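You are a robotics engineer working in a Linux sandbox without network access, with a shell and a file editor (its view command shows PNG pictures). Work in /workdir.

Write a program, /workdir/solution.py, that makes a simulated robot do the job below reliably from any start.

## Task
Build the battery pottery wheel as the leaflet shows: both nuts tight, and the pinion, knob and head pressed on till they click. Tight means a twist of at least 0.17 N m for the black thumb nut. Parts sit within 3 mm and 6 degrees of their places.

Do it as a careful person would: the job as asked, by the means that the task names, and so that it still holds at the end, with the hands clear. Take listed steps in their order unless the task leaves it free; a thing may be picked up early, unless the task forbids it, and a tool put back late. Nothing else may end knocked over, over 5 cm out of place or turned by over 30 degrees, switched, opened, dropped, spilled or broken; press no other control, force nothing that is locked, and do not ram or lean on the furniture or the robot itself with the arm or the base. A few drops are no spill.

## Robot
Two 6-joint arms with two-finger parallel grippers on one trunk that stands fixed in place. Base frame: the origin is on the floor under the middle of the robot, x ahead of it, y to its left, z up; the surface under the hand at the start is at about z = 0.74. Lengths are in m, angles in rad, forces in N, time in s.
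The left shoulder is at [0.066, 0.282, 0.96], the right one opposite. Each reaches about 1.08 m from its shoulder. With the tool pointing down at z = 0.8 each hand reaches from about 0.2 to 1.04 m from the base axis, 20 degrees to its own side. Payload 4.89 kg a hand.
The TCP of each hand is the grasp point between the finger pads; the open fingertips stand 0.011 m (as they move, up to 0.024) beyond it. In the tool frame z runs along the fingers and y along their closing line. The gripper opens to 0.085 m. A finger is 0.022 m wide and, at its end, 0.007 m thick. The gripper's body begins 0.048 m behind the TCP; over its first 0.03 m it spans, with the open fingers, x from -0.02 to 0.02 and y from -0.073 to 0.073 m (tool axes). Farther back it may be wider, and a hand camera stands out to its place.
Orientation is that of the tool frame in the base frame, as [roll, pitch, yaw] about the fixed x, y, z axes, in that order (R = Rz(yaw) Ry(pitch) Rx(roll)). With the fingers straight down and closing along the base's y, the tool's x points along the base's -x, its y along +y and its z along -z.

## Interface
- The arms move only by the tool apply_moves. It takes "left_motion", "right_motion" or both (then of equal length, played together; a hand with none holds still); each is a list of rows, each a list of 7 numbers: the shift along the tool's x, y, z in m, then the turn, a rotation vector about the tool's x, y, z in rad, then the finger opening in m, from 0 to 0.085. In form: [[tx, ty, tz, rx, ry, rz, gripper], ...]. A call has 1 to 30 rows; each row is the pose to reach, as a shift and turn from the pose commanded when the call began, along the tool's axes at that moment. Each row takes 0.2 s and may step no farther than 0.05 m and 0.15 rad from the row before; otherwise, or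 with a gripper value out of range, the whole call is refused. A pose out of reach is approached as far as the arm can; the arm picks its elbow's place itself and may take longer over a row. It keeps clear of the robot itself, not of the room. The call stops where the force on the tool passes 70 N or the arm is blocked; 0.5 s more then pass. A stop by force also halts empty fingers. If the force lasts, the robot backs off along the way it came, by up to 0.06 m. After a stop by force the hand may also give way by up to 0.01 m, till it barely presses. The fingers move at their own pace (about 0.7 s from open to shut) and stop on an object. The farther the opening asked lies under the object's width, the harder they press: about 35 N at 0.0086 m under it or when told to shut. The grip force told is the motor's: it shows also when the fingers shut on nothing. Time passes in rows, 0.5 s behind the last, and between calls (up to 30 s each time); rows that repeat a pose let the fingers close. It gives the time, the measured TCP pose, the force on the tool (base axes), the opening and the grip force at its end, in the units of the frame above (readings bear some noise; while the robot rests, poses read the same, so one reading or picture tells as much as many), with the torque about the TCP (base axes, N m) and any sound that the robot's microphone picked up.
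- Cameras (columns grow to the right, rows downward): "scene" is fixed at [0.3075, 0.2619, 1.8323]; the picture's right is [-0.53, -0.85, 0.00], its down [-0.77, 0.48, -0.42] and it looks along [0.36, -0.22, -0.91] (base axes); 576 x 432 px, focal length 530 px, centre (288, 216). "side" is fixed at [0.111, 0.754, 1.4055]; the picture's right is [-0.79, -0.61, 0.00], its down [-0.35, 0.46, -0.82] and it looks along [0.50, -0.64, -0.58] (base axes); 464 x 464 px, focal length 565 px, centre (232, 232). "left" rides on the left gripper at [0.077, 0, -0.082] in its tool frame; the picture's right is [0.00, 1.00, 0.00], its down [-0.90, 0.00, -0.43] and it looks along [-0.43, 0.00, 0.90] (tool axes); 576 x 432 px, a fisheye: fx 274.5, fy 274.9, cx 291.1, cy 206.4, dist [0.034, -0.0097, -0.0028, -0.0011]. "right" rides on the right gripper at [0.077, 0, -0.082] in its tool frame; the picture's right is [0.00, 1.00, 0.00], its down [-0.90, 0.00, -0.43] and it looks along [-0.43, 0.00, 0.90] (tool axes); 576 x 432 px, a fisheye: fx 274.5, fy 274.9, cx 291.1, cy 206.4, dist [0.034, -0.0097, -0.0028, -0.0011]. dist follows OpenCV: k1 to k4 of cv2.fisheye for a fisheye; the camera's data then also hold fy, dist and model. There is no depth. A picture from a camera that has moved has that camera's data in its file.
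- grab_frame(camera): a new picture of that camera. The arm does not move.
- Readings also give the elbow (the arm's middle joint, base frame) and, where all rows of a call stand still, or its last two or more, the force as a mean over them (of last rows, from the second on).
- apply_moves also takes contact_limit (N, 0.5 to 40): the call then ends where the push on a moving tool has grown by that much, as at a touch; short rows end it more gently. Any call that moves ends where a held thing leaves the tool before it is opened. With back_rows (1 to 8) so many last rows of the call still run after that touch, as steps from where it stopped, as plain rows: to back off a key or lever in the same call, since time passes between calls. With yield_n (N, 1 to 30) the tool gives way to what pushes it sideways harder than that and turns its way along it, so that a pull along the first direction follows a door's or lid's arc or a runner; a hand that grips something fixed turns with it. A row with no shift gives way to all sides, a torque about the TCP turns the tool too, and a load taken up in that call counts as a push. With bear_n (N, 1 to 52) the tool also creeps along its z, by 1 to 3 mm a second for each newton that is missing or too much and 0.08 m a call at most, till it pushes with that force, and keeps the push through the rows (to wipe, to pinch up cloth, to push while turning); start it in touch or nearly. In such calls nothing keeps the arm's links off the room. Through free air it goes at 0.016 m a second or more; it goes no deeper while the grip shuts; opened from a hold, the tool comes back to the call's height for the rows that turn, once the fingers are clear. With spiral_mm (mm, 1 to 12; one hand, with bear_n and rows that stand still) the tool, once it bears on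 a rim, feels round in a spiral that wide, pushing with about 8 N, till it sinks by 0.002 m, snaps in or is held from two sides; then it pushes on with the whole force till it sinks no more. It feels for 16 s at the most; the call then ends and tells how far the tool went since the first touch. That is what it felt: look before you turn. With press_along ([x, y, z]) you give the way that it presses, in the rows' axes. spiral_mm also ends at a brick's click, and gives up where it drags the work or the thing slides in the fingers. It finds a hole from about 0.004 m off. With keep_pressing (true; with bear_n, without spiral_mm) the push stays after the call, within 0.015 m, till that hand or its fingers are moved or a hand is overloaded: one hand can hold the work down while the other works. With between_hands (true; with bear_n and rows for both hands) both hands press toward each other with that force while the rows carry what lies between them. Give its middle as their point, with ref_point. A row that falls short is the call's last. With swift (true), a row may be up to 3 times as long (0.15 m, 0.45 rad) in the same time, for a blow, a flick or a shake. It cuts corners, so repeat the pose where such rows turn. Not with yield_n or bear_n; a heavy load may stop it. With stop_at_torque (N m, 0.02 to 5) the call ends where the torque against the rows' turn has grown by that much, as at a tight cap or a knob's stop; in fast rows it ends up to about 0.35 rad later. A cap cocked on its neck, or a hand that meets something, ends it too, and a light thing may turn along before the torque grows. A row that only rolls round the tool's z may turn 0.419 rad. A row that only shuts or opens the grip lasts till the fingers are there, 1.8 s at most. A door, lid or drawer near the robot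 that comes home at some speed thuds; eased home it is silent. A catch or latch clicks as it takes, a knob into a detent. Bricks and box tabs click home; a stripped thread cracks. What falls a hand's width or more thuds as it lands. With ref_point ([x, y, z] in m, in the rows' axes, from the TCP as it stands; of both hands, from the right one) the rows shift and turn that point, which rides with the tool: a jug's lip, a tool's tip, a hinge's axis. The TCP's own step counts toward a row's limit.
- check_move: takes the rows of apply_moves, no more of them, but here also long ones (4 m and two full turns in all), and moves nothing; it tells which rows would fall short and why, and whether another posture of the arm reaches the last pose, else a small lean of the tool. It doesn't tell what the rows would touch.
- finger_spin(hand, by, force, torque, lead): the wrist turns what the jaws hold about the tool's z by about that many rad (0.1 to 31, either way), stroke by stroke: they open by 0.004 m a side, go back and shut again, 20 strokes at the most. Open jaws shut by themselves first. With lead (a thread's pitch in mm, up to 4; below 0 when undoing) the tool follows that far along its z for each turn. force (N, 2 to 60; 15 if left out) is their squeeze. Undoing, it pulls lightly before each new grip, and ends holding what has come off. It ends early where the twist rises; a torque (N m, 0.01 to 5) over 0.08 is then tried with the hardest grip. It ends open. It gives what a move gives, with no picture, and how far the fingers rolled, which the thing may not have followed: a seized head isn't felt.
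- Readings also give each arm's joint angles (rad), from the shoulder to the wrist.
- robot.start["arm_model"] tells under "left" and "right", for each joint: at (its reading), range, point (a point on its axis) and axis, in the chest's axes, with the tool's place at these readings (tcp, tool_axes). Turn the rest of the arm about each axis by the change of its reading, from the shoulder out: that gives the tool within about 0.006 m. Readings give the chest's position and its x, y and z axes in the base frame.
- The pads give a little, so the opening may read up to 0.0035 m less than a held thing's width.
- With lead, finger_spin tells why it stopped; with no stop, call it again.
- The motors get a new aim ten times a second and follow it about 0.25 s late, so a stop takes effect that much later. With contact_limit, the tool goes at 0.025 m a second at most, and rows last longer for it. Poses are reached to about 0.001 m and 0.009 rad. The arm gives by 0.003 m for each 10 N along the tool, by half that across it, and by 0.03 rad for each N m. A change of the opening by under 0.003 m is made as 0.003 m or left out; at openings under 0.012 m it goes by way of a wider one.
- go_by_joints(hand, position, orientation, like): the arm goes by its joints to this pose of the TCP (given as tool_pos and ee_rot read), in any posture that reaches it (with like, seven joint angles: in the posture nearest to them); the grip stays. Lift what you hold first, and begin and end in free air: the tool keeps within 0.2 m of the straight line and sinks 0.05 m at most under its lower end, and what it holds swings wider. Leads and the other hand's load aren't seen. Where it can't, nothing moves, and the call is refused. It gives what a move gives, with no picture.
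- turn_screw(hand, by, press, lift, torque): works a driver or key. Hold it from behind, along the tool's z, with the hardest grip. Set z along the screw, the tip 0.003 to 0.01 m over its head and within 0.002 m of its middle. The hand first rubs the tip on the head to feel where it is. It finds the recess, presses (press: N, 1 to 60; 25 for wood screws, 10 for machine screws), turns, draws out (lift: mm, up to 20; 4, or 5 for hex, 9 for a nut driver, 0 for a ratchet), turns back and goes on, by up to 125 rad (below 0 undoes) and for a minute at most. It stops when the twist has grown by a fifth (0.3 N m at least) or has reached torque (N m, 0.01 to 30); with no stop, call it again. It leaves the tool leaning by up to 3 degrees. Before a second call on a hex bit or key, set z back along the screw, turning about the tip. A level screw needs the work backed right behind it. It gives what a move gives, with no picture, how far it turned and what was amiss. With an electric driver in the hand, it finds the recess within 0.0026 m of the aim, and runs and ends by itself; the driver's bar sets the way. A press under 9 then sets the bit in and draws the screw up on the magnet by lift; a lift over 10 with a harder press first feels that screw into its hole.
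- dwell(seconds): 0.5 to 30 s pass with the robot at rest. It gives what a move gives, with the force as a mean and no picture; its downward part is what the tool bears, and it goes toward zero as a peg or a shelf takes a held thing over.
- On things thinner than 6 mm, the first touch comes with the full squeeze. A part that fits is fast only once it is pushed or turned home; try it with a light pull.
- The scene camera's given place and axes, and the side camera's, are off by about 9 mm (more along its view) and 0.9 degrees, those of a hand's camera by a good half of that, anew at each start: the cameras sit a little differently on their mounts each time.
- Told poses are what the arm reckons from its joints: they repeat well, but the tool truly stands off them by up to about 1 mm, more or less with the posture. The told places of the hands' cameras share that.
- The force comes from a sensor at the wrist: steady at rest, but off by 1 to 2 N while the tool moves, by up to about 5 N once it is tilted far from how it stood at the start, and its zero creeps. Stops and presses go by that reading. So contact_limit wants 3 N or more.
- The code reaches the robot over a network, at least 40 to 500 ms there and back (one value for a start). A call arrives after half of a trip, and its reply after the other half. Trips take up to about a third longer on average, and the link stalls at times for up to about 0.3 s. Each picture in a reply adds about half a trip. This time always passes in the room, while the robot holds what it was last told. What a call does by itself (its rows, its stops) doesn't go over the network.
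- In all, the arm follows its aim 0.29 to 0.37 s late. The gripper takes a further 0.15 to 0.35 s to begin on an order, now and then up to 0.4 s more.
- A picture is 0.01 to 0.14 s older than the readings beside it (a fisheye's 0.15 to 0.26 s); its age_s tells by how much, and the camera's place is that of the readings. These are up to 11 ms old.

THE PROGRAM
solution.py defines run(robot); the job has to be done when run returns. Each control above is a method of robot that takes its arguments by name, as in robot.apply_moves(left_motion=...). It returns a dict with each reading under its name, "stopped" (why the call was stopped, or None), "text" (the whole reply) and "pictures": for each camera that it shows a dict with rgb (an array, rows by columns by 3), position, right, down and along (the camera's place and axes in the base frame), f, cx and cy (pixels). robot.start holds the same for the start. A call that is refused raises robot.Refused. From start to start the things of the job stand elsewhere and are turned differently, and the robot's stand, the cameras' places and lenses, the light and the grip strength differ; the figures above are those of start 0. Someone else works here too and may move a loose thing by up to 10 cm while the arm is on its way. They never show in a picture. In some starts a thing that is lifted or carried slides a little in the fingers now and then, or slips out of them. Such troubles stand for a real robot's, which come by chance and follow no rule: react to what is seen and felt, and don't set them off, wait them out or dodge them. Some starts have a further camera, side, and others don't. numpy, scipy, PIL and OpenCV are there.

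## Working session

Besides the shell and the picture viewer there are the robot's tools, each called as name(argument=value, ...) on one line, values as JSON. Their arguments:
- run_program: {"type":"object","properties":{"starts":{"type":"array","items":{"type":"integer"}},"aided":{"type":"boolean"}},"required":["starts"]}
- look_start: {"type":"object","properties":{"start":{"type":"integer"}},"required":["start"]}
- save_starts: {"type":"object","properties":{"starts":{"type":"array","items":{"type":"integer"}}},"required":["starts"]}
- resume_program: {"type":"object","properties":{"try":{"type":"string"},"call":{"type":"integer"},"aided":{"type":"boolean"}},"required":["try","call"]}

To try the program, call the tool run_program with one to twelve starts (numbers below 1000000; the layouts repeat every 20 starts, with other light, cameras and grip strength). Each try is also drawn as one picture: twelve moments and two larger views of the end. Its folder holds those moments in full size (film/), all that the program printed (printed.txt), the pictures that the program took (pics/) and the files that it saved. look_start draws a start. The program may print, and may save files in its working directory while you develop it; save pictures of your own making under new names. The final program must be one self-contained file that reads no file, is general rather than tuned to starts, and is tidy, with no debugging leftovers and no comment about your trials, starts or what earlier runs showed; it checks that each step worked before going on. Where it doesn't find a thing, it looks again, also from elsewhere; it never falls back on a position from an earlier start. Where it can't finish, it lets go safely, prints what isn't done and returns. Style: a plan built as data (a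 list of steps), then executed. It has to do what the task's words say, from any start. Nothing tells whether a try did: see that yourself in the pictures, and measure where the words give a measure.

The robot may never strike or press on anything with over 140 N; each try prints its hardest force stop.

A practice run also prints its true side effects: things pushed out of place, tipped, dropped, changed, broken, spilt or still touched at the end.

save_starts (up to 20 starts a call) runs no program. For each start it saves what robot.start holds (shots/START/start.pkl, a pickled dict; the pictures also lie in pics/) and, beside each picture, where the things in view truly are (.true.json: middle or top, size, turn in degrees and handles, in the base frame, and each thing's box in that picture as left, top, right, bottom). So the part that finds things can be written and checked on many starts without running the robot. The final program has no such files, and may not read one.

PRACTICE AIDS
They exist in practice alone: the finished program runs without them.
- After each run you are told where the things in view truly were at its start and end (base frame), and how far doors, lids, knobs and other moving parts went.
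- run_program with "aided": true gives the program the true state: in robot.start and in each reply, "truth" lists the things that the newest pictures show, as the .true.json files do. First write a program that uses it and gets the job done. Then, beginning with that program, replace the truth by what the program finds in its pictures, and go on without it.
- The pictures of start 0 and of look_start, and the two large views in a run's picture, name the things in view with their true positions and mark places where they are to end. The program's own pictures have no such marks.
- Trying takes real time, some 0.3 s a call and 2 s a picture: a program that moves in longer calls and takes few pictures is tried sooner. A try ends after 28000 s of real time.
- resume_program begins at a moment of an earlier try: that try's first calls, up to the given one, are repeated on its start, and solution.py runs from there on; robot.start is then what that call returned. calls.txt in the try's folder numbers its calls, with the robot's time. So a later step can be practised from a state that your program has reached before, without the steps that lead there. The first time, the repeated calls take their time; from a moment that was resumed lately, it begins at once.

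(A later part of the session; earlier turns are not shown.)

```bash
cd /workdir; cat dev/src/10_geometry.py dev/src/20_parts.py
```

```text
"""Builds the battery pottery wheel in the order of its leaflet.

The job is the list PLAN. Every part has a solid model, which is matched to the
pictures of the hand cameras to find the part on the table, in the fingers and
in its place. Models and PLAN are written in mm and degrees, all else in m and rad.
"""
from dataclasses import dataclass
from functools import lru_cache
from itertools import product

import cv2
import numpy as np
from numpy.linalg import inv, norm
from scipy.ndimage import maximum_filter
from scipy.spatial import cKDTree
from scipy.spatial.transform import Rotation

MM = 0.001
DEG = np.pi / 180
TABLE = 0.74


# ---------------------------------------------------------------- poses

def rot(vector):
    return cv2.Rodrigues(np.array(vector, float))[0]


def turn_of(pose):
    return Rotation.from_matrix(pose[:3, :3]).as_rotvec()


def frame(position=(0, 0, 0), axes=np.eye(3)):
    pose = np.eye(4)
    pose[:3, :3], pose[:3, 3] = axes, position
    return pose


def upright(x, y, z, yaw=0.0):
    return frame((x, y, z), rot([0, 0, yaw]))


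def nudge(step):
    return frame(step[:3], rot(step[3:]))


def raised(pose, height):
    return frame((0, 0, height)) @ pose


def backed(tool, distance):
    return tool @ frame((0, 0, -distance))


def carry(pose, points):
    return np.asarray(points) @ pose[:3, :3].T + pose[:3, 3]


def yaw_of(pose):
    return np.arctan2(pose[1, 0], pose[0, 0])


def lean_of(pose):
    return np.arccos(np.clip(pose[2, 2], -1, 1))


def standing(pose):
    """Whether a pose is upright on the table."""
    return lean_of(pose) < 1e-3 and abs(pose[2, 3] - TABLE) < 1e-4


def apart(a, b):
    """Distance between two poses in the plane of the table."""
    return norm(a[:2, 3] - b[:2, 3])


def wrap(angle, period=2 * np.pi):
    return (angle + period / 2) % period - period / 2


def unit(vectors):
    return vectors / np.maximum(norm(vectors, axis=-1, keepdims=True), 1e-12)


def line(a, b, step):
    return np.linspace(a, b, int(norm(np.subtract(b, a)) / step) + 2)


def lattice(low, high, step):
    """A grid of points that fills a box, as an array with the coordinates last."""
    return np.stack(np.meshgrid(*[np.arange(a, b + 1e-9, step) for a, b in zip(low, high)], indexing='ij'), -1)


# ---------------------------------------------------------------- solids

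class Lathe:
    """A solid of revolution about a vertical axis, given by its (radius, height) profile."""

    def __init__(self, colour, profile, at=(0, 0)):
        self.colour = colour
        self.profile = np.array(profile, float) * MM
        self.at = np.array([*at, 0.0]) * MM

    def hit(self, eye, rays, up):
        """Distance along each ray to the surface, and how far the surface faces up there."""
        (x, y, z), (dx, dy, dz) = eye - self.at, rays.T
        best, level = np.full(len(rays), np.inf), np.zeros(len(rays))
        for (r0, z0), (r1, z1) in zip(self.profile, self.profile[1:]):
            if z0 == z1:
                t = (z0 - z) / dz
                r = np.hypot(x + t * dx, y + t * dy)
                found = [(t, (r - r0) * (r - r1) <= 0)]
            else:
                slope = (r1 - r0) / (z1 - z0)
                r = r0 + slope * (z - z0)
                a = dx * dx + dy * dy - (slope * dz) ** 2
                b = x * dx + y * dy - r * slope * dz
                square = b * b - a * (x * x + y * y - r * r)
                root = np.sqrt(np.maximum(square, 0))
                found = [(t, (square > 0) & ((z + t * dz - z0) * (z + t * dz - z1) <= 0))
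                         for t in ((root - b) / a, (-root - b) / a)]
            for t, inside in found:
                nearer = np.flatnonzero(inside & (t > 0) & (t < best))
                if len(nearer):
                    best[nearer] = t[nearer]
                    outward = unit((x, y) + t[nearer, None] * rays[nearer, :2]) @ up[:2]
                    level[nearer] = ((z1 - z0) * outward + (r0 - r1) * up[2]) / np.hypot(r1 - r0, z1 - z0)
        return best, level

    def curves(self, eye, step):
        """The edges and the silhouette as they are seen from the eye."""
        x, y, z = eye - self.at
        for r, height in np.unique(self.profile, axis=0):
            if r > 0:
                a = np.linspace(0, 2 * np.pi, max(12, int(2 * np.pi * r / step)) + 1)
                yield self.at + np.c_[r * np.cos(a), r * np.sin(a), np.full_like(a, height)]
        for (r0, z0), (r1, z1) in zip(self.profile, self.profile[1:]):
            if z1 > z0:
                cosine = (r0 + (r1 - r0) * (z - z0) / (z1 - z0)) / (np.hypot(x, y) + 1e-9)
                for side in (-1, 1) if abs(cosine) < 1 else ():
                    a = np.arctan2(y, x) + side * np.arccos(cosine)
                    ends = [[(r + 2e-5) * np.cos(a), (r + 2e-5) * np.sin(a), h] for r, h in ((r0, z0), (r1, z1))]
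                    yield self.at + line(*ends, step)


class Gear(Lathe):
    """A toothed disc with one tooth on its x axis. The teeth are taken as flat, at half its thickness."""
    THICKNESS, LEVEL, FOOT, TIP = 8.0, 4.4, 2.55, 0.75       # the last two are half widths of a tooth

    def __init__(self, colour, teeth, root, tip):
        super().__init__(colour, [(0, 0), (root, 0), (root, self.THICKNESS), (0, self.THICKNESS)])
        tooth = np.array([root - 1j * self.FOOT, tip - 1j * self.TIP, tip + 1j * self.TIP, root + 1j * self.FOOT]) * MM
        rim = np.outer(np.exp(2j * np.pi * np.arange(teeth + 1) / teeth), tooth).ravel()[:-3]
        self.rim = np.c_[rim.real, rim.imag, np.full(len(rim), self.LEVEL * MM)]
        self.pitch, self.flank = 2 * np.pi / teeth, (np.angle(tooth[2:]), abs(tooth[2:]))

    def hit(self, eye, rays, up):
        best, level = super().hit(eye, rays, up)
        t = (self.LEVEL * MM - eye[2]) / rays[:, 2]
        x, y = eye[:2, None] + t * rays[:, :2].T
        nearer = (t > 0) & (t < best) & (np.hypot(x, y) < np.interp(abs(wrap(np.arctan2(y, x), self.pitch)), *self.flank))
        best[nearer], level[nearer] = t[nearer], 0.5
        return best, level

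    def curves(self, eye, step):
        yield from super().curves(eye, step)
        yield np.concatenate([line(a, b, 1.5 * step)[:-1] for a, b in zip(self.rim, self.rim[1:])] + [self.rim[-1:]])


class Prism:
    """A prism on a convex, counter-clockwise outline, with its top drawn in by `inset` (one figure, or x and y)."""

    def __init__(self, colour, corners, bottom, top, inset=0):
        self.colour = colour
        corners, ones = np.array(corners, float), np.ones(len(corners))
        outward = unit(np.roll(corners, -1, 0) - corners) @ [[0, -1], [1, 0]]
        previous = np.roll(outward, 1, 0)
        mitre = (outward + previous) / (1 + (outward * previous).sum(1, keepdims=True))
        self.rims = np.c_[corners, bottom * ones] * MM, np.c_[corners - mitre * inset, top * ones] * MM
        walls = unit(np.c_[outward * (top - bottom), (outward ** 2 * inset).sum(1)])
        self.normals = np.r_[walls, [[0, 0, -1], [0, 0, 1]]]
        self.offsets = np.r_[(walls * self.rims[0]).sum(1), -bottom * MM, top * MM]

    def hit(self, eye, rays, up):
        rate = self.normals @ rays.T + 1e-15
        t = (self.offsets - self.normals @ eye)[:, None] / rate
        enter, leave = np.where(rate < 0, t, 0), np.where(rate > 0, t, np.inf).min(0)
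        face, enter = enter.argmax(0), enter.max(0)
        return np.where(enter < leave, enter, np.inf), (self.normals @ up)[face]

    def curves(self, eye, step):
        for rim in self.rims:
            yield from (line(a, b, step) for a, b in zip(rim, np.roll(rim, -1, 0)))
        yield from (line(a, b, step) for a, b in zip(*self.rims))

    def distance(self, points):
        """How far the points lie outside; less than zero inside."""
        return (self.normals @ points.T - self.offsets[:, None]).max(0)


def rod(colour, steps, bottom=0, bore=0, at=(0, 0)):
    """A stack of cylinders, each given as (radius, top)."""
    profile = [(bore, bottom)]
    for radius, top in steps:
        profile += [(radius, profile[-1][1]), (radius, top)]
    profile.append((bore, profile[-1][1]))
    return Lathe(colour, profile + profile[:1] * (bore > 0), at)


def box(colour, x, y, length, width, bottom, top, inset=0):
    corners = [(x + i * length / 2, y + j * width / 2) for i, j in ((-1, -1), (1, -1), (1, 1), (-1, 1))]
    return Prism(colour, corners, bottom, top, inset)


def pocket(colour, x, y, length, width, bottom, top, wall=2.1):
    return [side for s in (-1, 1) for side in (
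        box(colour, x + s * (length + wall) / 2, y, wall, width + 2 * wall, bottom, top),
        box(colour, x, y + s * (width + wall) / 2, length + 2 * wall, wall, bottom, top))]


def cast(scene, eye, rays):
    """Follows rays into a list of (solids, pose).

    Gives for each the distance, the number of the solid met (-1 for none) and how far it faces up there.
    """
    depth, which, level = np.full(len(rays), np.inf), np.full(len(rays), -1), np.ones(len(rays))
    number = 0
    for solids, pose in scene:
        local_eye, local_rays = carry(inv(pose), eye), rays @ pose[:3, :3] + 1e-12
        for solid in solids:
            t, flat = solid.hit(local_eye, local_rays, pose[2, :3])
            nearer = t < depth
            depth[nearer], which[nearer], level[nearer] = t[nearer], number, flat[nearer]
            number += 1
    return depth, which, np.maximum(level, 0)


def surface(solids, step):
    """Points on the edges and all over the outside of the solids."""
    edges = outline(solids, np.array([0, 0, 2.0]), step)[0]
    low, high, points = edges.min(0), edges.max(0), [edges]
    points += [gear.rim * (1, 1, z / Gear.LEVEL) for gear in solids if isinstance(gear, Gear) for z in (0, Gear.THICKNESS)]
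    for direction in np.r_[np.eye(3), -np.eye(3)]:
        eye = (low + high) / 2 + 5 * direction
        rays = unit(lattice(low, np.where(direction, low, high), step).reshape(-1, 3) - eye)
        depth = cast([(solids, np.eye(4))], eye, rays)[0]
        points.append(eye + (rays * depth[:, None])[np.isfinite(depth)])
    return np.concatenate(points)


def outline(solids, eye, step):
    """Points on the edges of the solids, and the edges' directions there."""
    curves = [curve for solid in solids for curve in solid.curves(eye, step)]
    return (np.concatenate([(c[1:] + c[:-1]) / 2 for c in curves]),
            np.concatenate([unit(np.diff(c, axis=0)) for c in curves]))


# ---------------------------------------------------------------- the parts and the plan

# How each material looks on a level face, on a wall and in glare, where the table looks like WOOD.
WOOD = np.array([176, 130, 89])
COLOURS = {
    'black': ((88, 80, 72), (38, 30, 24), (110, 102, 95)), 'grey': ((109, 107, 104), (66, 62, 58), (135, 132, 128)),
    'white': ((252, 246, 238), (170, 148, 122), (290, 285, 275)), 'steel': ((183, 165, 150), (80, 73, 68), (240, 235, 230)),
    'tin': ((192, 176, 160), (113, 81, 53), (270, 262, 255)), 'brass': ((220, 168, 64), (105, 60, 8), (265, 265, 205)),
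    'red': ((240, 84, 72), (135, 35, 25), (290, 125, 110)), 'orange': ((250, 130, 72), (165, 66, 24), (265, 180, 130)),
    'yellow': ((238, 196, 60), (155, 105, 15), (280, 245, 115)), 'green': ((181, 231, 191), (99, 120, 88), (215, 265, 225)),
    'teal': ((74, 177, 172), (42, 100, 88), (115, 220, 212)), 'blue': ((83, 112, 182), (42, 55, 86), (115, 148, 220)),
    'purple': ((160, 126, 178), (125, 94, 138), (195, 160, 212)), 'hole': ((25, 35, 25),) * 3,
    'print': ((250, 244, 235), (225, 215, 200), (250, 244, 235)),
}


@dataclass(frozen=True)
class Handle:
    """A place by which the jaws can hold a part."""
    width: float
    height: float           # of its middle
    x: float = 0
    jaws: tuple = None      # allowed directions of the closing line; None is any, and x lies along it


@dataclass(eq=False)
class Part:
    name: str
    solids: list
    handles: list = ()      # the part is put in by the first of them
    tips: float = 0         # height of the fingertips over the part's foot in that grip
    period: float = 0       # turn after which the part looks the same; 0 if it is round
    reversible: bool = False        # the same when it is upside down
    rights: float = 0       # greatest tilt from which it surely falls back on its foot
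    rests: tuple = (90,)    # tilts at which it stays lying

    def __post_init__(self):
        above = np.array([0.0, 0.0, 2.0])
        edges = outline(self.solids, above, MM)[0]
        self.low, self.high = edges.min(0), edges.max(0)
        self.middle, self.height = (self.low + self.high) / 2, self.high[2]
        self.radius = norm(edges[:, :2], axis=1).max()
        self.cloud = surface(self.solids, max(4 * MM, self.radius / 16))
        self.colour = self.solids[0].colour
        self.bounds = [box(self.colour, *self.middle[:2] / MM, *(self.high - self.low)[:2] / MM, 0, self.height / MM)]
        body = outline([solid for solid in self.solids if solid.colour == self.colour], above, MM)[0]
        self.core = (body.min(0) + body.max(0)) / 2     # middle of what has the main colour

    @property
    def keyed(self):
        """Whether the part fits only when it is turned the right way."""
        return self.period > 90


def socket(radius):
    """The mouth of a hole in the underside of a part."""
    return rod('hole', [(radius, 0)], -0.05)


SPINDLE, IDLER_PIN, MOTOR_RING, CONTROL_POCKET = (-35, 0), (1.8, 17.2), (27.5, 24.05), (62, -30)
BATTERY_POCKET, PEG, STUDS = (10, -36.2), (36.3, 34.1), ((80, 45), (-80, -45))

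CHASSIS = Part('chassis', [
    box('grey', 0, 0, 190, 120, 0, 9.8), box('grey', 0, 0, 184, 114, 9.8, 13), box('grey', 0, 0, 184, 114, 13, 15, 2.3),
    *pocket('grey', *BATTERY_POCKET, 50.5, 28.5, 15, 23), box('red', 28.1, -36.2, 12.5, 25.5, 15, 15.2),
    *pocket('grey', *CONTROL_POCKET, 32.5, 26.3, 15, 21.7), rod('grey', [(16.2, 23)], 15, 13.6, MOTOR_RING),
    rod('grey', [(9, 34.3)], 15, at=SPINDLE), rod('steel', [(3.9, 65.5)], 34.3, at=SPINDLE),
    rod('steel', [(3, 57)], 15, at=IDLER_PIN),
    *[rod('grey', [(5.9, 62)], 15, at=at) for at in STUDS], *[rod('steel', [(3, 72)], 62, at=at) for at in STUDS],
], period=360)
PILLAR = Part('pillar', [rod('grey', [(5.9, 62)])], [Handle(11.8, 50)], tips=40)
CONTROL = Part('speed control', [box('blue', 0, 0, 30, 24, 0, 21.3), rod('steel', [(4.1, 50.5), (2.5, 59.5)], 21.3)],
               [Handle(24, 14, jaws=(90,)), Handle(30, 14, jaws=(0,)), Handle(8.2, 38)], tips=9, period=180, rights=30)
BATTERY = Part('battery pack', [box('white', -6, 0, 36, 26, 0, 18), box('red', 18, 0, 12, 26, 0, 18)],
               [Handle(26, 12, jaws=(90,)), Handle(48, 12, jaws=(0,))], tips=10, period=360, reversible=True, rights=35)
MOTOR = Part('motor', [rod('tin', [(12.7, 26.3)]), rod('steel', [(2.1, 36)], 26.3)],
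             [Handle(25.6, 17), Handle(25.6, 4), Handle(25.6, 23), Handle(4.2, 33)], tips=12, rights=30)
PINION = Part('pinion', [Gear('red', 10, 6.5, 11.7), rod('red', [(7.35, 16.1)], 8), socket(2.2)],
              [Handle(14.7, 13), Handle(23, 4)], tips=9.5, period=36, rights=40, rests=(115, 180))
BEARING = Part('thrust bearing', [rod('brass', [(12, 9)], bore=4.7)], [Handle(24, 5.5)], tips=2, reversible=True, rights=50)
SLEEVE = Part('spacer sleeve', [rod('black', [(7.3, 28)], bore=3.5)],
              [Handle(14.6, 18), Handle(14.6, 3), Handle(14.6, 25)], tips=15, reversible=True, rights=15)
IDLER = Part('idler gear', [Gear('yellow', 16, 13.4, 18.2), rod('yellow', [(8.1, 16.3)], 8, 3.4), socket(3.4)],
             [Handle(16, 13), Handle(36, 4)], tips=9.5, period=22.5, rights=55, rests=(90, 180))
SPINDLE_GEAR = Part('spindle gear', [Gear('white', 24, 21.4, 25.9), rod('white', [(8, 37.8), (4.9, 47)], 8), socket(4.2)],
                    [Handle(16, 26), Handle(51.5, 4)], tips=22, period=15, rights=50, rests=(118,))
COVER = Part('cover', [
    box('green', 0, 0, 190, 120, 0, 53.7), rod('green', [(16.8, 70)], 53.7, 8.8, SPINDLE),
    rod('green', [(4.6, 68)], 53.7, at=PEG), rod('hole', [(5.55, 53.8)], 53.7, at=CONTROL_POCKET),
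    *[rod('hole', [(3.7, 53.8)], 53.7, at=at) for at in STUDS],
], [Handle(34.6, 65, SPINDLE[0], (0, 15, -15, 30, -30, 45, -45))], tips=56, period=360, rights=20)
KNOB = Part('speed knob', [rod('white', [(13, 15)]), socket(2.6)], [Handle(26, 8)], tips=3, rights=40, rests=(90, 180))
NUTS = [Part('thumb nut', [rod('black', [(12.5, 13)], bore=3.3)], [Handle(25, 7)], tips=3, reversible=True, rights=45)
        for _ in STUDS]
PAN = Part('slip pan', [
    Lathe('purple', [(18.6, 0), (43, 0), (50, 27), (46.8, 27), (40.6, 3), (21.7, 3), (21.7, 13), (18.6, 13), (18.6, 0)]),
], [Handle(43.4, 11), Handle(32, 8, 30.5), Handle(6, 21, 46.5)], tips=5, rights=70, rests=(180,))
HEAD = Part('wheel head', [rod('orange', [(8, 13), (27.8, 21)]), socket(5)], [Handle(55.6, 17), Handle(16, 6)],
            tips=11.5, rights=10, rests=(33, 90, 180))
POST = Part('guide post', [rod('teal', [(9.3, 46), (5, 62)]), socket(4.9)],
            [Handle(18.6, 32), Handle(18.6, 8), Handle(10, 56)], tips=30, rights=10)
GUIDE_ARM = Part('guide arm', [
    rod('teal', [(10.5, 14)], bore=5.5),
    Prism('teal', [(8.5, -6.35), (45.2, -6.35), (55.7, -2), (55.7, 2), (45.2, 6.35), (8.5, 6.35)], 0, 11.7),
], [Handle(21, 7, 0, (90,)), Handle(12.7, 7, 28, (90,)), Handle(66, 7, 22.6, (0,))],
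    tips=3, period=360, rights=30, rests=(90, 177))
LEAFLET = Part('leaflet', [box('print', 0, 0, 272, 410, 0, 260, inset=(135, 0))], period=360)


GAP = 8 * MM                # between a held part and what it is about to meet
LEANS = (0, 8 * DEG, 16 * DEG)      # a tool that leans outward reaches farther


@dataclass(eq=False)
class Step:
    part: Part
    onto: Part              # the part that receives it
    at: tuple               # its place on the chassis
    height: float           # of its foot once it is home
    entry: float            # height at which its foot first meets something
    finish: str = 'set'     # 'set', 'click' or 'tighten'
    yaw: float = 0
    meshes: Part = None

    @property
    def seat(self):
        return upright(self.at[0] * MM, self.at[1] * MM, self.height * MM, self.yaw * DEG)

    @property
    def rise(self):
        """Height over the seat from which the part is lowered."""
        return (self.entry - self.height) * MM + GAP

    @property
    def leans(self):
        return (0,) if self.finish == 'tighten' else LEANS

    @property
    def slack(self):
        """Height over the seat below which the part has entered as far as it goes without its finish."""
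        return {'set': 2.8, 'click': 4.3, 'tighten': 9}[self.finish] * MM


TOWARD_HEAD = np.degrees(np.arctan2(SPINDLE[1] - PEG[1], SPINDLE[0] - PEG[0]))

PLAN = [
    Step(CONTROL, CHASSIS, CONTROL_POCKET, 16, 22),
    Step(BATTERY, CHASSIS, BATTERY_POCKET, 16, 23),
    Step(MOTOR, CHASSIS, MOTOR_RING, 16, 23),
    Step(PINION, MOTOR, MOTOR_RING, 44, 52, 'click'),
    Step(BEARING, CHASSIS, SPINDLE, 35, 66),
    Step(SLEEVE, CHASSIS, IDLER_PIN, 16, 59),
    Step(IDLER, CHASSIS, IDLER_PIN, 44, 59, meshes=PINION),
    Step(SPINDLE_GEAR, CHASSIS, SPINDLE, 44, 66, meshes=IDLER),
    Step(COVER, CHASSIS, (0, 0), 10.7, 91),
    Step(KNOB, CONTROL, CONTROL_POCKET, 68, 76, 'click'),
    Step(NUTS[0], CHASSIS, STUDS[0], 64.5, 72, 'tighten'),
    Step(NUTS[1], CHASSIS, STUDS[1], 64.5, 72, 'tighten'),
    Step(PAN, COVER, SPINDLE, 64.5, 91),
    Step(HEAD, SPINDLE_GEAR, SPINDLE, 82.5, 91, 'click'),
    Step(POST, COVER, PEG, 64.5, 79),
    Step(GUIDE_ARM, POST, PEG, 110.5, 127, yaw=TOWARD_HEAD),
]
```

```bash
cd /workdir; cat dev/src/30_vision.py dev/src/40_finding.py
```

```text
# ---------------------------------------------------------------- pictures

WIDE_REACHES = (6, 4, 2.5, 1.5, 1, 1)       # pixels within which a fit looks for edges, round by round
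STRESS_HUE = 1.3 * np.eye(3) - 0.6 / 3      # weighs changes of hue more than changes of brightness


def tip_reach(opening):
    """How far the fingertips stand beyond the TCP at this opening."""
    return np.sqrt(0.057 ** 2 - (opening / 2 - 0.0067) ** 2) - 0.0326


@lru_cache(100)
def gripper(opening):
    """Boxes that enclose the fingers and the gripper's body, in the tool frame."""
    half, tip = opening / 2 / MM, tip_reach(opening) / MM
    fingers = [link for s in (-1, 1) for link in (
        box('black', 0, s * (half + 4), 22.5, 8, tip - 20, tip),
        box('black', 0, s * (half + 7), 22.5, 14, tip - 42, tip - 20),
        box('black', 0, s * (half + 19), 40, 38, -70, tip - 35))]
    return fingers + [box('black', 0, 0, 76, 130, -160, -50)]


def sample(image, pixels):
    flat = pixels.reshape(-1, 2).astype(np.float32)
    rows = np.zeros((len(flat) // 1024 + 1, 1024, 2), np.float32)
    rows.reshape(-1, 2)[:len(flat)] = flat
    values = cv2.remap(image, rows, None, cv2.INTER_LINEAR, borderMode=cv2.BORDER_REPLICATE)
    return values.reshape(-1, *image.shape[2:])[:len(flat)].reshape(*pixels.shape[:-1], *image.shape[2:])


def told_pose(picture):
    u, _, vt = np.linalg.svd(np.c_[picture['right'], picture['down'], picture['along']])
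    return frame(picture['position'], u @ vt)


class View:
    """A picture of a hand's fisheye camera, with the fingers that stand in it."""

    def __init__(self, picture, told, mount, tool, opening):
        self.rgb = picture['rgb']
        self.told, self.pose, self.tool = told, told @ mount, tool
        self.screens = [(gripper(opening), tool)]       # the fingers and what they hold
        self.focal = np.array([picture['f'], picture['fy']])
        self.centre = np.array([picture['cx'], picture['cy']])
        self.distortion = [*picture['dist'][::-1], 1]
        red, green, blue = np.moveaxis(self.rgb + 1.0, -1, 0)
        wooden = (abs(red / green - 1.35) < 0.15) & (abs(blue / green - 0.68) < 0.15) & (green > 70)
        self.gain = np.median(self.rgb[wooden], axis=0) / WOOD if wooden.mean() > 0.03 else np.ones(3)
        self.light = {}     # on the level faces of each material: below 0 is shade, 1 is glare
        smooth = cv2.GaussianBlur((self.rgb @ STRESS_HUE).astype(np.float32), (0, 0), 0.6)
        self.slopes = [cv2.Scharr(smooth, -1, 1 - k, k, scale=1 / 32) for k in (0, 1)]

    @property
    def eye(self):
        return self.pose[:3, 3]

    def pixels(self, local):
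        across = np.maximum(np.hypot(local[..., 0], local[..., 1]), 1e-9)
        angle = np.minimum(np.arctan2(across, local[..., 2]), 1.5)
        scale = angle * np.polyval(self.distortion, angle * angle) / across
        return self.centre + self.focal * local[..., :2] * scale[..., None]

    def project(self, points):
        return self.pixels(carry(inv(self.pose), points))

    def rays(self, pixels):
        flat = (pixels - self.centre) / self.focal
        angle = bent = norm(flat, axis=-1, keepdims=True)
        for _ in range(4):
            angle = bent / np.polyval(self.distortion, angle * angle)
        return np.concatenate([unit(flat) * np.sin(angle), np.cos(angle)], -1) @ self.pose[:3, :3].T

    def inside(self, pixels):
        framed = ((pixels > 3) & (pixels < np.array(self.rgb.shape[1::-1]) - 4)).all(-1)
        return framed & (norm(pixels - self.centre, axis=-1) < 1.03 * self.focal[0])

    def shows(self, points, others=()):
        """Which of the points are in the picture and hidden neither by the hand nor by other things."""
        depth = cast([*self.screens, *others], self.eye, unit(points - self.eye))[0]
        return self.inside(self.project(points)) & (depth > norm(points - self.eye, axis=1) - 0.4 * MM)

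    def window(self, part, pose, margin):
        """Corners of the rectangle of pixels round a part."""
        pixels = self.project(carry(pose, part.cloud))
        return pixels.min(0) - margin, pixels.max(0) + margin

    def colours(self, scene, which, level):
        """The colours in which a scene on the table should show, given what `cast` found."""
        looks = []
        for colour in [solid.colour for solids, _ in scene for solid in solids]:
            (top, wall, glaring), light = np.array(COLOURS[colour]), self.light.get(colour, 0)
            looks.append((wall, top + light * (glaring - top if light > 0 else top)))
        wall, top = np.moveaxis(np.array(looks + [(WOOD, WOOD)])[which], 1, 0)
        return np.minimum((wall + level[:, None] * (top - wall)) * self.gain, 255)

    def paint(self, scene, pixels):
        return self.colours(scene, *cast(scene, self.eye, self.rays(pixels))[1:])

    def edges(self, model, others):
        """The edges of a model that show in this view: points, normals and the step in colour across them."""
        scene, points, tangents = [*model, *others], [], []
        for solids, pose in model:
            step = max(MM, norm(pose[:3, 3] - self.eye) * 2.5 / self.focal[0])
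            local_points, local_tangents = outline(solids, carry(inv(pose), self.eye), step)
            points.append(carry(pose, local_points))
            tangents.append(local_tangents @ pose[:3, :3].T)
        points, tangents = np.concatenate(points), np.concatenate(tangents)
        pixels, seen = self.project(points), self.shows(points, scene)
        normals = unit(self.project(points + 0.1 * MM * tangents) - pixels) @ [[0, 1], [-1, 0]]
        points, pixels, normals = points[seen], pixels[seen], normals[seen]
        sides = self.paint(scene, np.r_[pixels + 0.7 * normals, pixels - 0.7 * normals])
        steps = (sides[:len(points)] - sides[len(points):]) @ STRESS_HUE
        plain = norm(steps, axis=1) > 15
        return points[plain], normals[plain], unit(steps[plain])

    def contrast(self, pixels, normals, steps):
        """Strength of the edges at these pixels, as far as they run and change colour as expected."""
        gx, gy = (sample(slope, pixels) for slope in self.slopes)
        agreeing = np.maximum(((gx * normals[..., :1] + gy * normals[..., 1:]) * steps).sum(-1), 0)
        return agreeing ** 3 / ((gx * gx + gy * gy).sum(-1) + 1e-6)

    def nearest_edge(self, pixels, normals, steps, reach):
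        """Offset along each normal to the best edge within about `reach` pixels, and its weight."""
        offsets = np.arange(-np.ceil(4 * reach) - 2, np.ceil(4 * reach) + 3) / 2
        strength = self.contrast(pixels[:, None] + offsets[:, None] * normals[:, None], normals[:, None], steps[:, None])
        before, peak, after = strength[:, :-2], strength[:, 1:-1], strength[:, 2:]
        merit = peak * (peak >= before) * (peak > after) * np.exp(-0.5 * (offsets[1:-1] / reach) ** 2)
        best = np.arange(len(pixels)), merit.argmax(1)
        before, peak, after, found = before[best], peak[best], after[best], merit[best] > 0
        offset = found * (offsets[best[1] + 1] + 0.25 * (before - after) / np.minimum(before - 2 * peak + after, -1e-6))
        return offset, found * peak ** 2 / (peak ** 2 + 16) / (1 + (1.5 * offset / reach) ** 2)


def fit(views, model, spread, others=(), reaches=(3, 2, 1.5, 1, 1), mount_spread=None):
    """Moves a model, a list of (solids, pose), as one body until its edges lie on those in the views.

    `spread` tells how far its first member may be expected to shift along and turn about the base's axes. With
    `mount_spread` the camera's error on its mount is solved for too, and is put into the views.
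    Returns the first member's pose and the share of the model's edges that the views bear out.
    """
    spread = np.r_[spread, np.zeros(6) if mount_spread is None else mount_spread]
    pivot, free, state = frame(model[0][1][:3, 3]), np.flatnonzero(spread), np.zeros(12)

    def pixels(view, points, state):
        camera = view.pose if mount_spread is None else view.told @ nudge(state[6:])
        return view.pixels(carry(inv(camera) @ pivot @ nudge(state[:6]), points))

    if mount_spread is not None:
        mount = inv(views[0].told) @ views[0].pose
        state[6:] = *mount[:3, 3], *turn_of(mount)
    for reach in reaches:
        now = pivot @ nudge(state[:6])
        normal = np.diag(spread[free] ** -2.0)
        pull, weights = -normal @ state[free], []
        for view in views:
            points, normals, steps = view.edges([(solids, now @ inv(pivot) @ pose) for solids, pose in model], others)
            points = carry(inv(now), points)
            at = pixels(view, points, state)
            offset, weight = view.nearest_edge(at, normals, steps, reach)
            rates = np.array([((pixels(view, points, state + 1e-6 * np.eye(12)[i]) - at) * normals).sum(1) * 1e6
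                              for i in free])
            normal, pull = normal + (rates * weight) @ rates.T, pull + rates @ (weight * offset)
            weights.append(weight)
        state[free] += np.linalg.solve(normal, pull)
        for view in views if mount_spread is not None else ():
            view.pose = view.told @ nudge(state[6:])
    weights = np.concatenate(weights)
    return pivot @ nudge(state[:6]) @ inv(pivot) @ model[0][1], weights.sum() / (len(weights) + 5)


def freedom(part, pose, distance, angle=0.15):
    """The spread for `fit` of a part that can slide and turn on what it rests on."""
    return np.array([distance, distance, 0, 0, 0, angle * (part.period > 0 or lean_of(pose) > 1e-3)])


# ---------------------------------------------------------------- finding things

def likeness(seen, expected):
    """How well colours agree, from 0 to 1. Shade counts for little, hue for much."""
    ratio = np.log(seen + np.float32(35)) - np.log(expected + np.float32(35))
    shade = ratio.mean(-1)
    hue = ((ratio - shade[..., None]) ** 2).sum(-1)
    return np.exp(-0.5 * (hue / 0.11 ** 2 + (shade / np.where(shade < 0, 0.4, 0.25)) ** 2))


def likeness_to(view, colours, seen):
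    """Likeness to the best of the named materials."""
    blends = np.array([(0, 1, 0), (0.5, 0.5, 0), (1, 0, 0), (0.6, 0, 0.4), (0.2, 0, 0.8), (-0.2, 0, 1.2)])
    faces = np.minimum(np.concatenate([blends @ COLOURS[colour] for colour in colours]) * view.gain, 255)
    return np.max([likeness(seen, face) for face in faces.astype(np.float32)], axis=0)


def inland(corners, points):
    """How far inside a convex, counter-clockwise outline the points lie."""
    inward = unit(np.roll(corners, -1, 0) - corners) @ [[0, 1], [-1, 0]]
    return (points[..., :2] @ inward.T - (corners * inward).sum(1)).min(-1)


class Backdrop:
    """A view at half size, and how well the table and the things already known explain each pixel."""

    def __init__(self, view, known, table):
        self.view = view
        self.seen = cv2.pyrDown(view.rgb).astype(np.float32)
        pixels = lattice((0, 0), np.array(self.seen.shape[:2]) - 1, 1)[..., ::-1] * 2
        rays = view.rays(pixels)
        self.explained = likeness(self.seen, WOOD * view.gain)
        self.open = inland(table, view.eye + rays * (TABLE - view.eye[2]) / np.minimum(rays[..., 2:], -1e-6)) > 0.008
        for part, pose in known:
            low, high = view.window(part, pose, 6)
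            near = ((pixels >= low) & (pixels <= high)).all(-1)
            which, level = np.full(near.shape, -1), np.zeros(near.shape)
            _, which[near], level[near] = cast([(part.solids, pose)], view.eye, rays[near])
            covered, fits = maximum_filter(which >= 0, 3), np.ones(near.shape)
            if part is not LEAFLET:
                fits[covered] = likeness_to(view, {solid.colour for solid in part.solids}, self.seen[covered])
            # A dark part stands out from the chassis only if the plate's even grey is taken strictly.
            plate = ~maximum_filter((which != 2) | (level < 0.99), 3)
            if part is CHASSIS and plate.any():
                fits[plate] = likeness(self.seen[plate], np.median(self.seen[plate], axis=0)) ** 2
                fits *= 3
            self.explained[covered] = np.maximum(self.explained, fits)[covered]
            self.open |= covered
        self.open &= view.inside(pixels) & (cast(view.screens, view.eye, rays.reshape(-1, 3))[1].reshape(self.open.shape) < 0)

    def novelty(self, colours):
        """For each pixel, the chance that it shows one of the materials where none is known to be."""
        fits = likeness_to(self.view, colours, self.seen)
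        return (fits / (fits + self.explained + 0.03)).astype(np.float32)


def candidates(backdrops, part, points, allowed, count):
    """Of the allowed points of a lattice, those on which the views agree that something of the part's colour is there."""
    total, weight = 0, 0.3
    for backdrop in backdrops:
        view = backdrop.view
        size = min((part.high - part.low)[:2]) / 2 * view.focal[0] / 2 / (view.eye[2] - TABLE)
        novelty, shown = np.maximum(backdrop.novelty([part.colour]), 0.2) - 0.2, backdrop.open.astype(np.float32)
        inner, outer = (cv2.GaussianBlur(novelty * shown, (0, 0), k * size)
                        / (cv2.GaussianBlur(shown, (0, 0), k * size) + 0.01) for k in (0.5, 1.5))
        pixels = view.project(points)
        trust = sample(shown, pixels / 2) * view.inside(pixels) * unit(view.eye - points)[..., 2] ** 4
        total, weight = total + trust * sample(inner - 0.7 * outer, pixels / 2), weight + trust
    votes = allowed * total / weight
    peaks = (votes == maximum_filter(votes, 7)) & (votes > max(0.02, 0.2 * votes.max()))
    return points[peaks][np.argsort(-votes[peaks])[:count]]


class Trial:
    """Rates poses of a part near one point by how its colours fill its silhouette, and only that."""

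    def __init__(self, backdrops, part, point, others):
        self.part, self.patches = part, []
        reach = norm(part.high - part.middle) * 1.2 + 10 * MM
        for backdrop in backdrops:
            view = backdrop.view
            radius = reach * view.focal[0] / norm(point - view.eye)
            pixels = view.project(point) + lattice((-radius, -radius), (radius, radius), max(1, radius / 22)).reshape(-1, 2)
            pixels = pixels[view.inside(pixels) & (sample(backdrop.open.astype(np.float32), pixels / 2) > 0.9)]
            rays, seen = view.rays(pixels), sample(view.rgb.astype(np.float32), pixels)
            explained = sample(backdrop.explained.astype(np.float32), pixels / 2)
            fits = {colour: likeness_to(view, [colour], seen) for colour in {s.colour for s in part.solids}}
            chances = np.array([fits[s.colour] / (fits[s.colour] + explained + 0.03) for s in part.solids])
            self.patches.append((view.eye, rays, cast(others, view.eye, rays)[0], chances))

    def gain(self, pose):
        total = 0
        for eye, rays, hidden_beyond, chances in self.patches:
            depth, which, _ = cast([(self.part.solids, pose)], eye, rays)
            shown = np.flatnonzero(depth < hidden_beyond)
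            total += (chances[which[shown], shown] - 0.3).sum()
        return total

    def climb(self, pose, steps):
        """Improves a pose by shifts and by turns about the part's middle, in ever smaller steps."""
        best, middle = self.gain(pose), frame(self.part.middle)
        for scale in (1, 0.5, 0.25):
            for _ in range(4):
                before = best
                for step in np.diag(steps)[np.flatnonzero(steps)] * scale:
                    for sign in (1, -1):
                        tried = pose @ middle @ nudge(sign * step) @ inv(middle)
                        gain = self.gain(tried)
                        if gain > best:
                            best, pose = gain, tried
                            break
                if best == before:
                    break
        return best, pose


def colour_match(view, part, pose, others):
    """The share of what stands out from the background in a silhouette, or like the part round it, that the part explains.

    Also sets how the part's material is lit in the view.
    """
    low, high = view.window(part, pose, 10)
    grid = lattice(low, high, max(1, (high - low).max() / 70))
    shape, pixels, scene = grid.shape[:2], grid.reshape(-1, 2), [(part.solids, pose), *others]
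    rays = view.rays(pixels)
    _, which, level = cast(scene, view.eye, rays)
    own = (which >= 0) & (which < len(part.solids))
    near = maximum_filter(own.reshape(shape), 11).ravel() & view.inside(pixels)
    near &= cast(view.screens, view.eye, rays)[1] < 0
    if (own & near).sum() < 20:
        return 0.0
    seen, inner = np.log(sample(view.rgb, pixels)[near] + 35.0), maximum_filter(own.reshape(shape), 3).ravel()[near]

    def misfit(colours):
        colours = cv2.GaussianBlur(colours.reshape(*shape, 3), (0, 0), 1).reshape(-1, 3)
        error = seen - np.log(colours[near] + 35)
        error -= 0.75 * error.mean(1, keepdims=True)
        return ((error - 0.8 * error.mean()) ** 2).sum(1)

    def misfit_in(light):
        view.light[part.colour] = light
        return misfit(view.colours(scene, which, level))[inner].sum()

    under_hand = norm(carry(pose, part.middle) - view.tool[:3, 3]) < 0.07
    best = misfit_in(min((0, 0.4, 0.8, 1.2) + (-0.25, -0.45, -0.65) * bool(under_hand), key=misfit_in))
    bare = misfit(view.paint(others, pixels))
    alike = np.min([misfit(view.colours(scene, 0 * which, 0 * level + facing)) for facing in (0, 0.5, 1)], axis=0)
    return max(0, bare[inner].sum() - best) / (bare[inner].sum() + np.maximum(bare - alike, 0)[~inner].sum())


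def rate(views, part, pose, spread, others, **options):
    """Fits a part from a pose; gives how sure it is that the part is there, from 0 to 1, and the fitted pose."""
    for view in views:
        colour_match(view, part, pose, others)
    phases = (0, -1 / 3, 1 / 3) if isinstance(part.solids[0], Gear) else (0,)
    pose, support = max((fit(views, [(part.solids, pose @ upright(0, 0, 0, phase * part.period * DEG))], spread, others, **options)
                         for phase in phases), key=lambda result: result[1])
    return support * np.mean([colour_match(view, part, pose, others) for view in views]) ** 2, pose


def cloud_of(things):
    return np.concatenate([np.zeros((0, 3))] + [carry(pose, part.cloud) for part, pose in things])


def neighbours(known, part, pose):
    return [(thing.solids, at) for thing, at in known if thing is not part and apart(at, pose) < thing.radius + part.radius + 0.05]


def headroom(points, known):
    """Height of each point over the table, or over the top of what is known to stand there."""
    eye = points.mean(0) + (0, 0, 100)
    depth = cast([(part.solids, pose) for part, pose in known], eye, unit(points - eye))[0]
    return np.minimum(depth - norm(points - eye, axis=1), points[:, 2] - TABLE)


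def best_views(backdrops, part, point, count=3):
    """The backdrops that show a place largest and from most nearly above."""
    def merit(backdrop):
        view = backdrop.view
        shown = view.shows(point + lattice((-1, -1, 0), (1, 1, 0), 1).reshape(-1, 3) * 0.6 * part.radius).mean()
        return shown ** 2 * (view.eye[2] - point[2]) / norm(view.eye - point) ** 2
    merits = np.array([merit(backdrop) for backdrop in backdrops])
    return [backdrops[i] for i in np.argsort(-merits)[:count] if merits[i] >= 0.2 * merits.max()]


def match_standing(backdrops, part, point, yaws, known):
    """The best (rating, pose) of a part that stands upright with its core near a point."""
    chosen, others = best_views(backdrops, part, point), neighbours(known, part, frame(point))
    trial = Trial(chosen, part, point, others)
    starts = sorted((upright(*point, yaw) @ frame(-part.core) for yaw in yaws), key=trial.gain)[-4:]
    steps = [part.radius / 6, part.radius / 6, 0, 0, 0, 0.15 * part.keyed]
    pose = max((trial.climb(start, steps) for start in starts), key=lambda result: result[0])[1]
    reaches = (12, 8, 5, 3, 2, 1.5) if part.radius > 0.1 else (3, 2, 1.5, 1, 1)
    return rate([backdrop.view for backdrop in chosen], part, pose, freedom(part, pose, 0.01), others, reaches=reaches)


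def settled(part, pose):
    """The nearest pose in which a part stays on the table by itself."""
    up, core = pose[2, :3], frame(part.core)
    tilt = min((0, *part.rests), key=lambda rest: abs(rest * DEG - lean_of(pose))) * DEG
    side = np.arctan2(up[1], up[0])
    side -= wrap(side, np.pi / 2) * part.keyed
    rest = np.array([np.sin(tilt) * np.cos(side), np.sin(tilt) * np.sin(side), np.cos(tilt)])
    pose = pose @ core @ frame(axes=rot(unit(np.cross(rest, up)) * np.arccos(min(1, rest @ up)))) @ inv(core)
    return raised(pose, TABLE - carry(pose, part.cloud)[:, 2].min())


def match_fallen(backdrops, part, point, known):
    """The best (rating, pose) of a part that rests in any way with its core near a point."""
    chosen, others = best_views(backdrops, part, point), neighbours(known, part, frame(point))
    views, trial = [backdrop.view for backdrop in chosen], Trial(chosen, part, point, others)
    size, core, steepest = norm(part.high - part.middle), frame(part.core), max(part.rests) + 20

    def borne(pose):
        """From 0 to 1, how well a pose neither floats nor lies in something; only the cover is hollow."""
        heights = headroom(carry(pose, part.cloud), known)
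        sunk = (heights < -2 * MM).mean() * (part is not COVER)
        return np.exp(-(sunk / 0.2) ** 2 - (max(0, heights.min()) / 0.005) ** 2)

    def refined(pose):
        rating, pose = rate(views, part, pose, np.repeat([0.005, 0.15], 3), others,
                            reaches=(12, 8) * (part is COVER) + (5, 3, 2, 1.5, 1, 1))
        cloud, rest = carry(pose, part.cloud), settled(part, pose)
        found = [(rating * borne(pose), raised(pose, max(0, TABLE - cloud[:, 2].min())))]
        if norm(carry(rest, part.cloud) - cloud, axis=1).max() < 7 * MM:
            rating, rest = rate(views, part, rest, freedom(part, rest, 0.002), others)
            found.append((1.3 * rating * borne(rest), rest))
        return found if lean_of(pose) < steepest * DEG else [(0, rest)]

    spins, matches = range(0, part.period, 45) if part.keyed else [0], []
    for tilt in [tilt for tilt in (0, 15, 40, 65, 90, 120, 150, 180) if tilt < steepest]:
        steps = np.array([size / 6, size / 6, size / 6, 0.25 * (tilt > 0), 0.25 * (tilt > 0), 0.25 * part.keyed])
        starts = [upright(*point, heading * DEG) @ frame(axes=rot([0, tilt * DEG, 0])) @ upright(0, 0, 0, spin * DEG) @ inv(core)
                  for heading in range(0, 360 if tilt % 180 or part.keyed else 1, 30) for spin in spins]
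        for start in sorted(starts, key=trial.gain)[-2:]:
            matches += refined(trial.climb(start, steps)[1])
    for axis in [0, 1, 2, 0, 1, 2] if part.keyed else [0, 0]:      # much the same outline shows when it is turned round or over
        twin = max(matches, key=lambda match: match[0])[1] @ core @ frame(axes=rot(np.pi * np.eye(3)[axis])) @ inv(core)
        matches += refined(twin) if lean_of(twin) < steepest * DEG else []
    rating, pose = max(matches, key=lambda match: match[0])
    if part.reversible and pose[2, 2] < 0:
        pose = pose @ frame((0, 0, part.height), rot([np.pi, 0, 0]))
    return rating, pose


def table_outline(views):
    """The corners of the table's top, as far as the views show it."""
    cells = lattice((0.2, -0.8, TABLE), (1.3, 0.8, TABLE), 0.01)[:, :, 0]
    votes = 0
    for view in views:
        shown = view.shows(cells.reshape(-1, 3)).reshape(cells.shape[:2])
        votes = votes + shown * (likeness(sample(view.rgb, view.project(cells)), WOOD * view.gain) - 0.45)
    wooden = cv2.morphologyEx((votes > 0).astype(np.uint8), cv2.MORPH_OPEN, np.ones((7, 7))) > 0
    return cv2.convexHull(cells[wooden][:, :2].astype(np.float32))[:, 0]
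```

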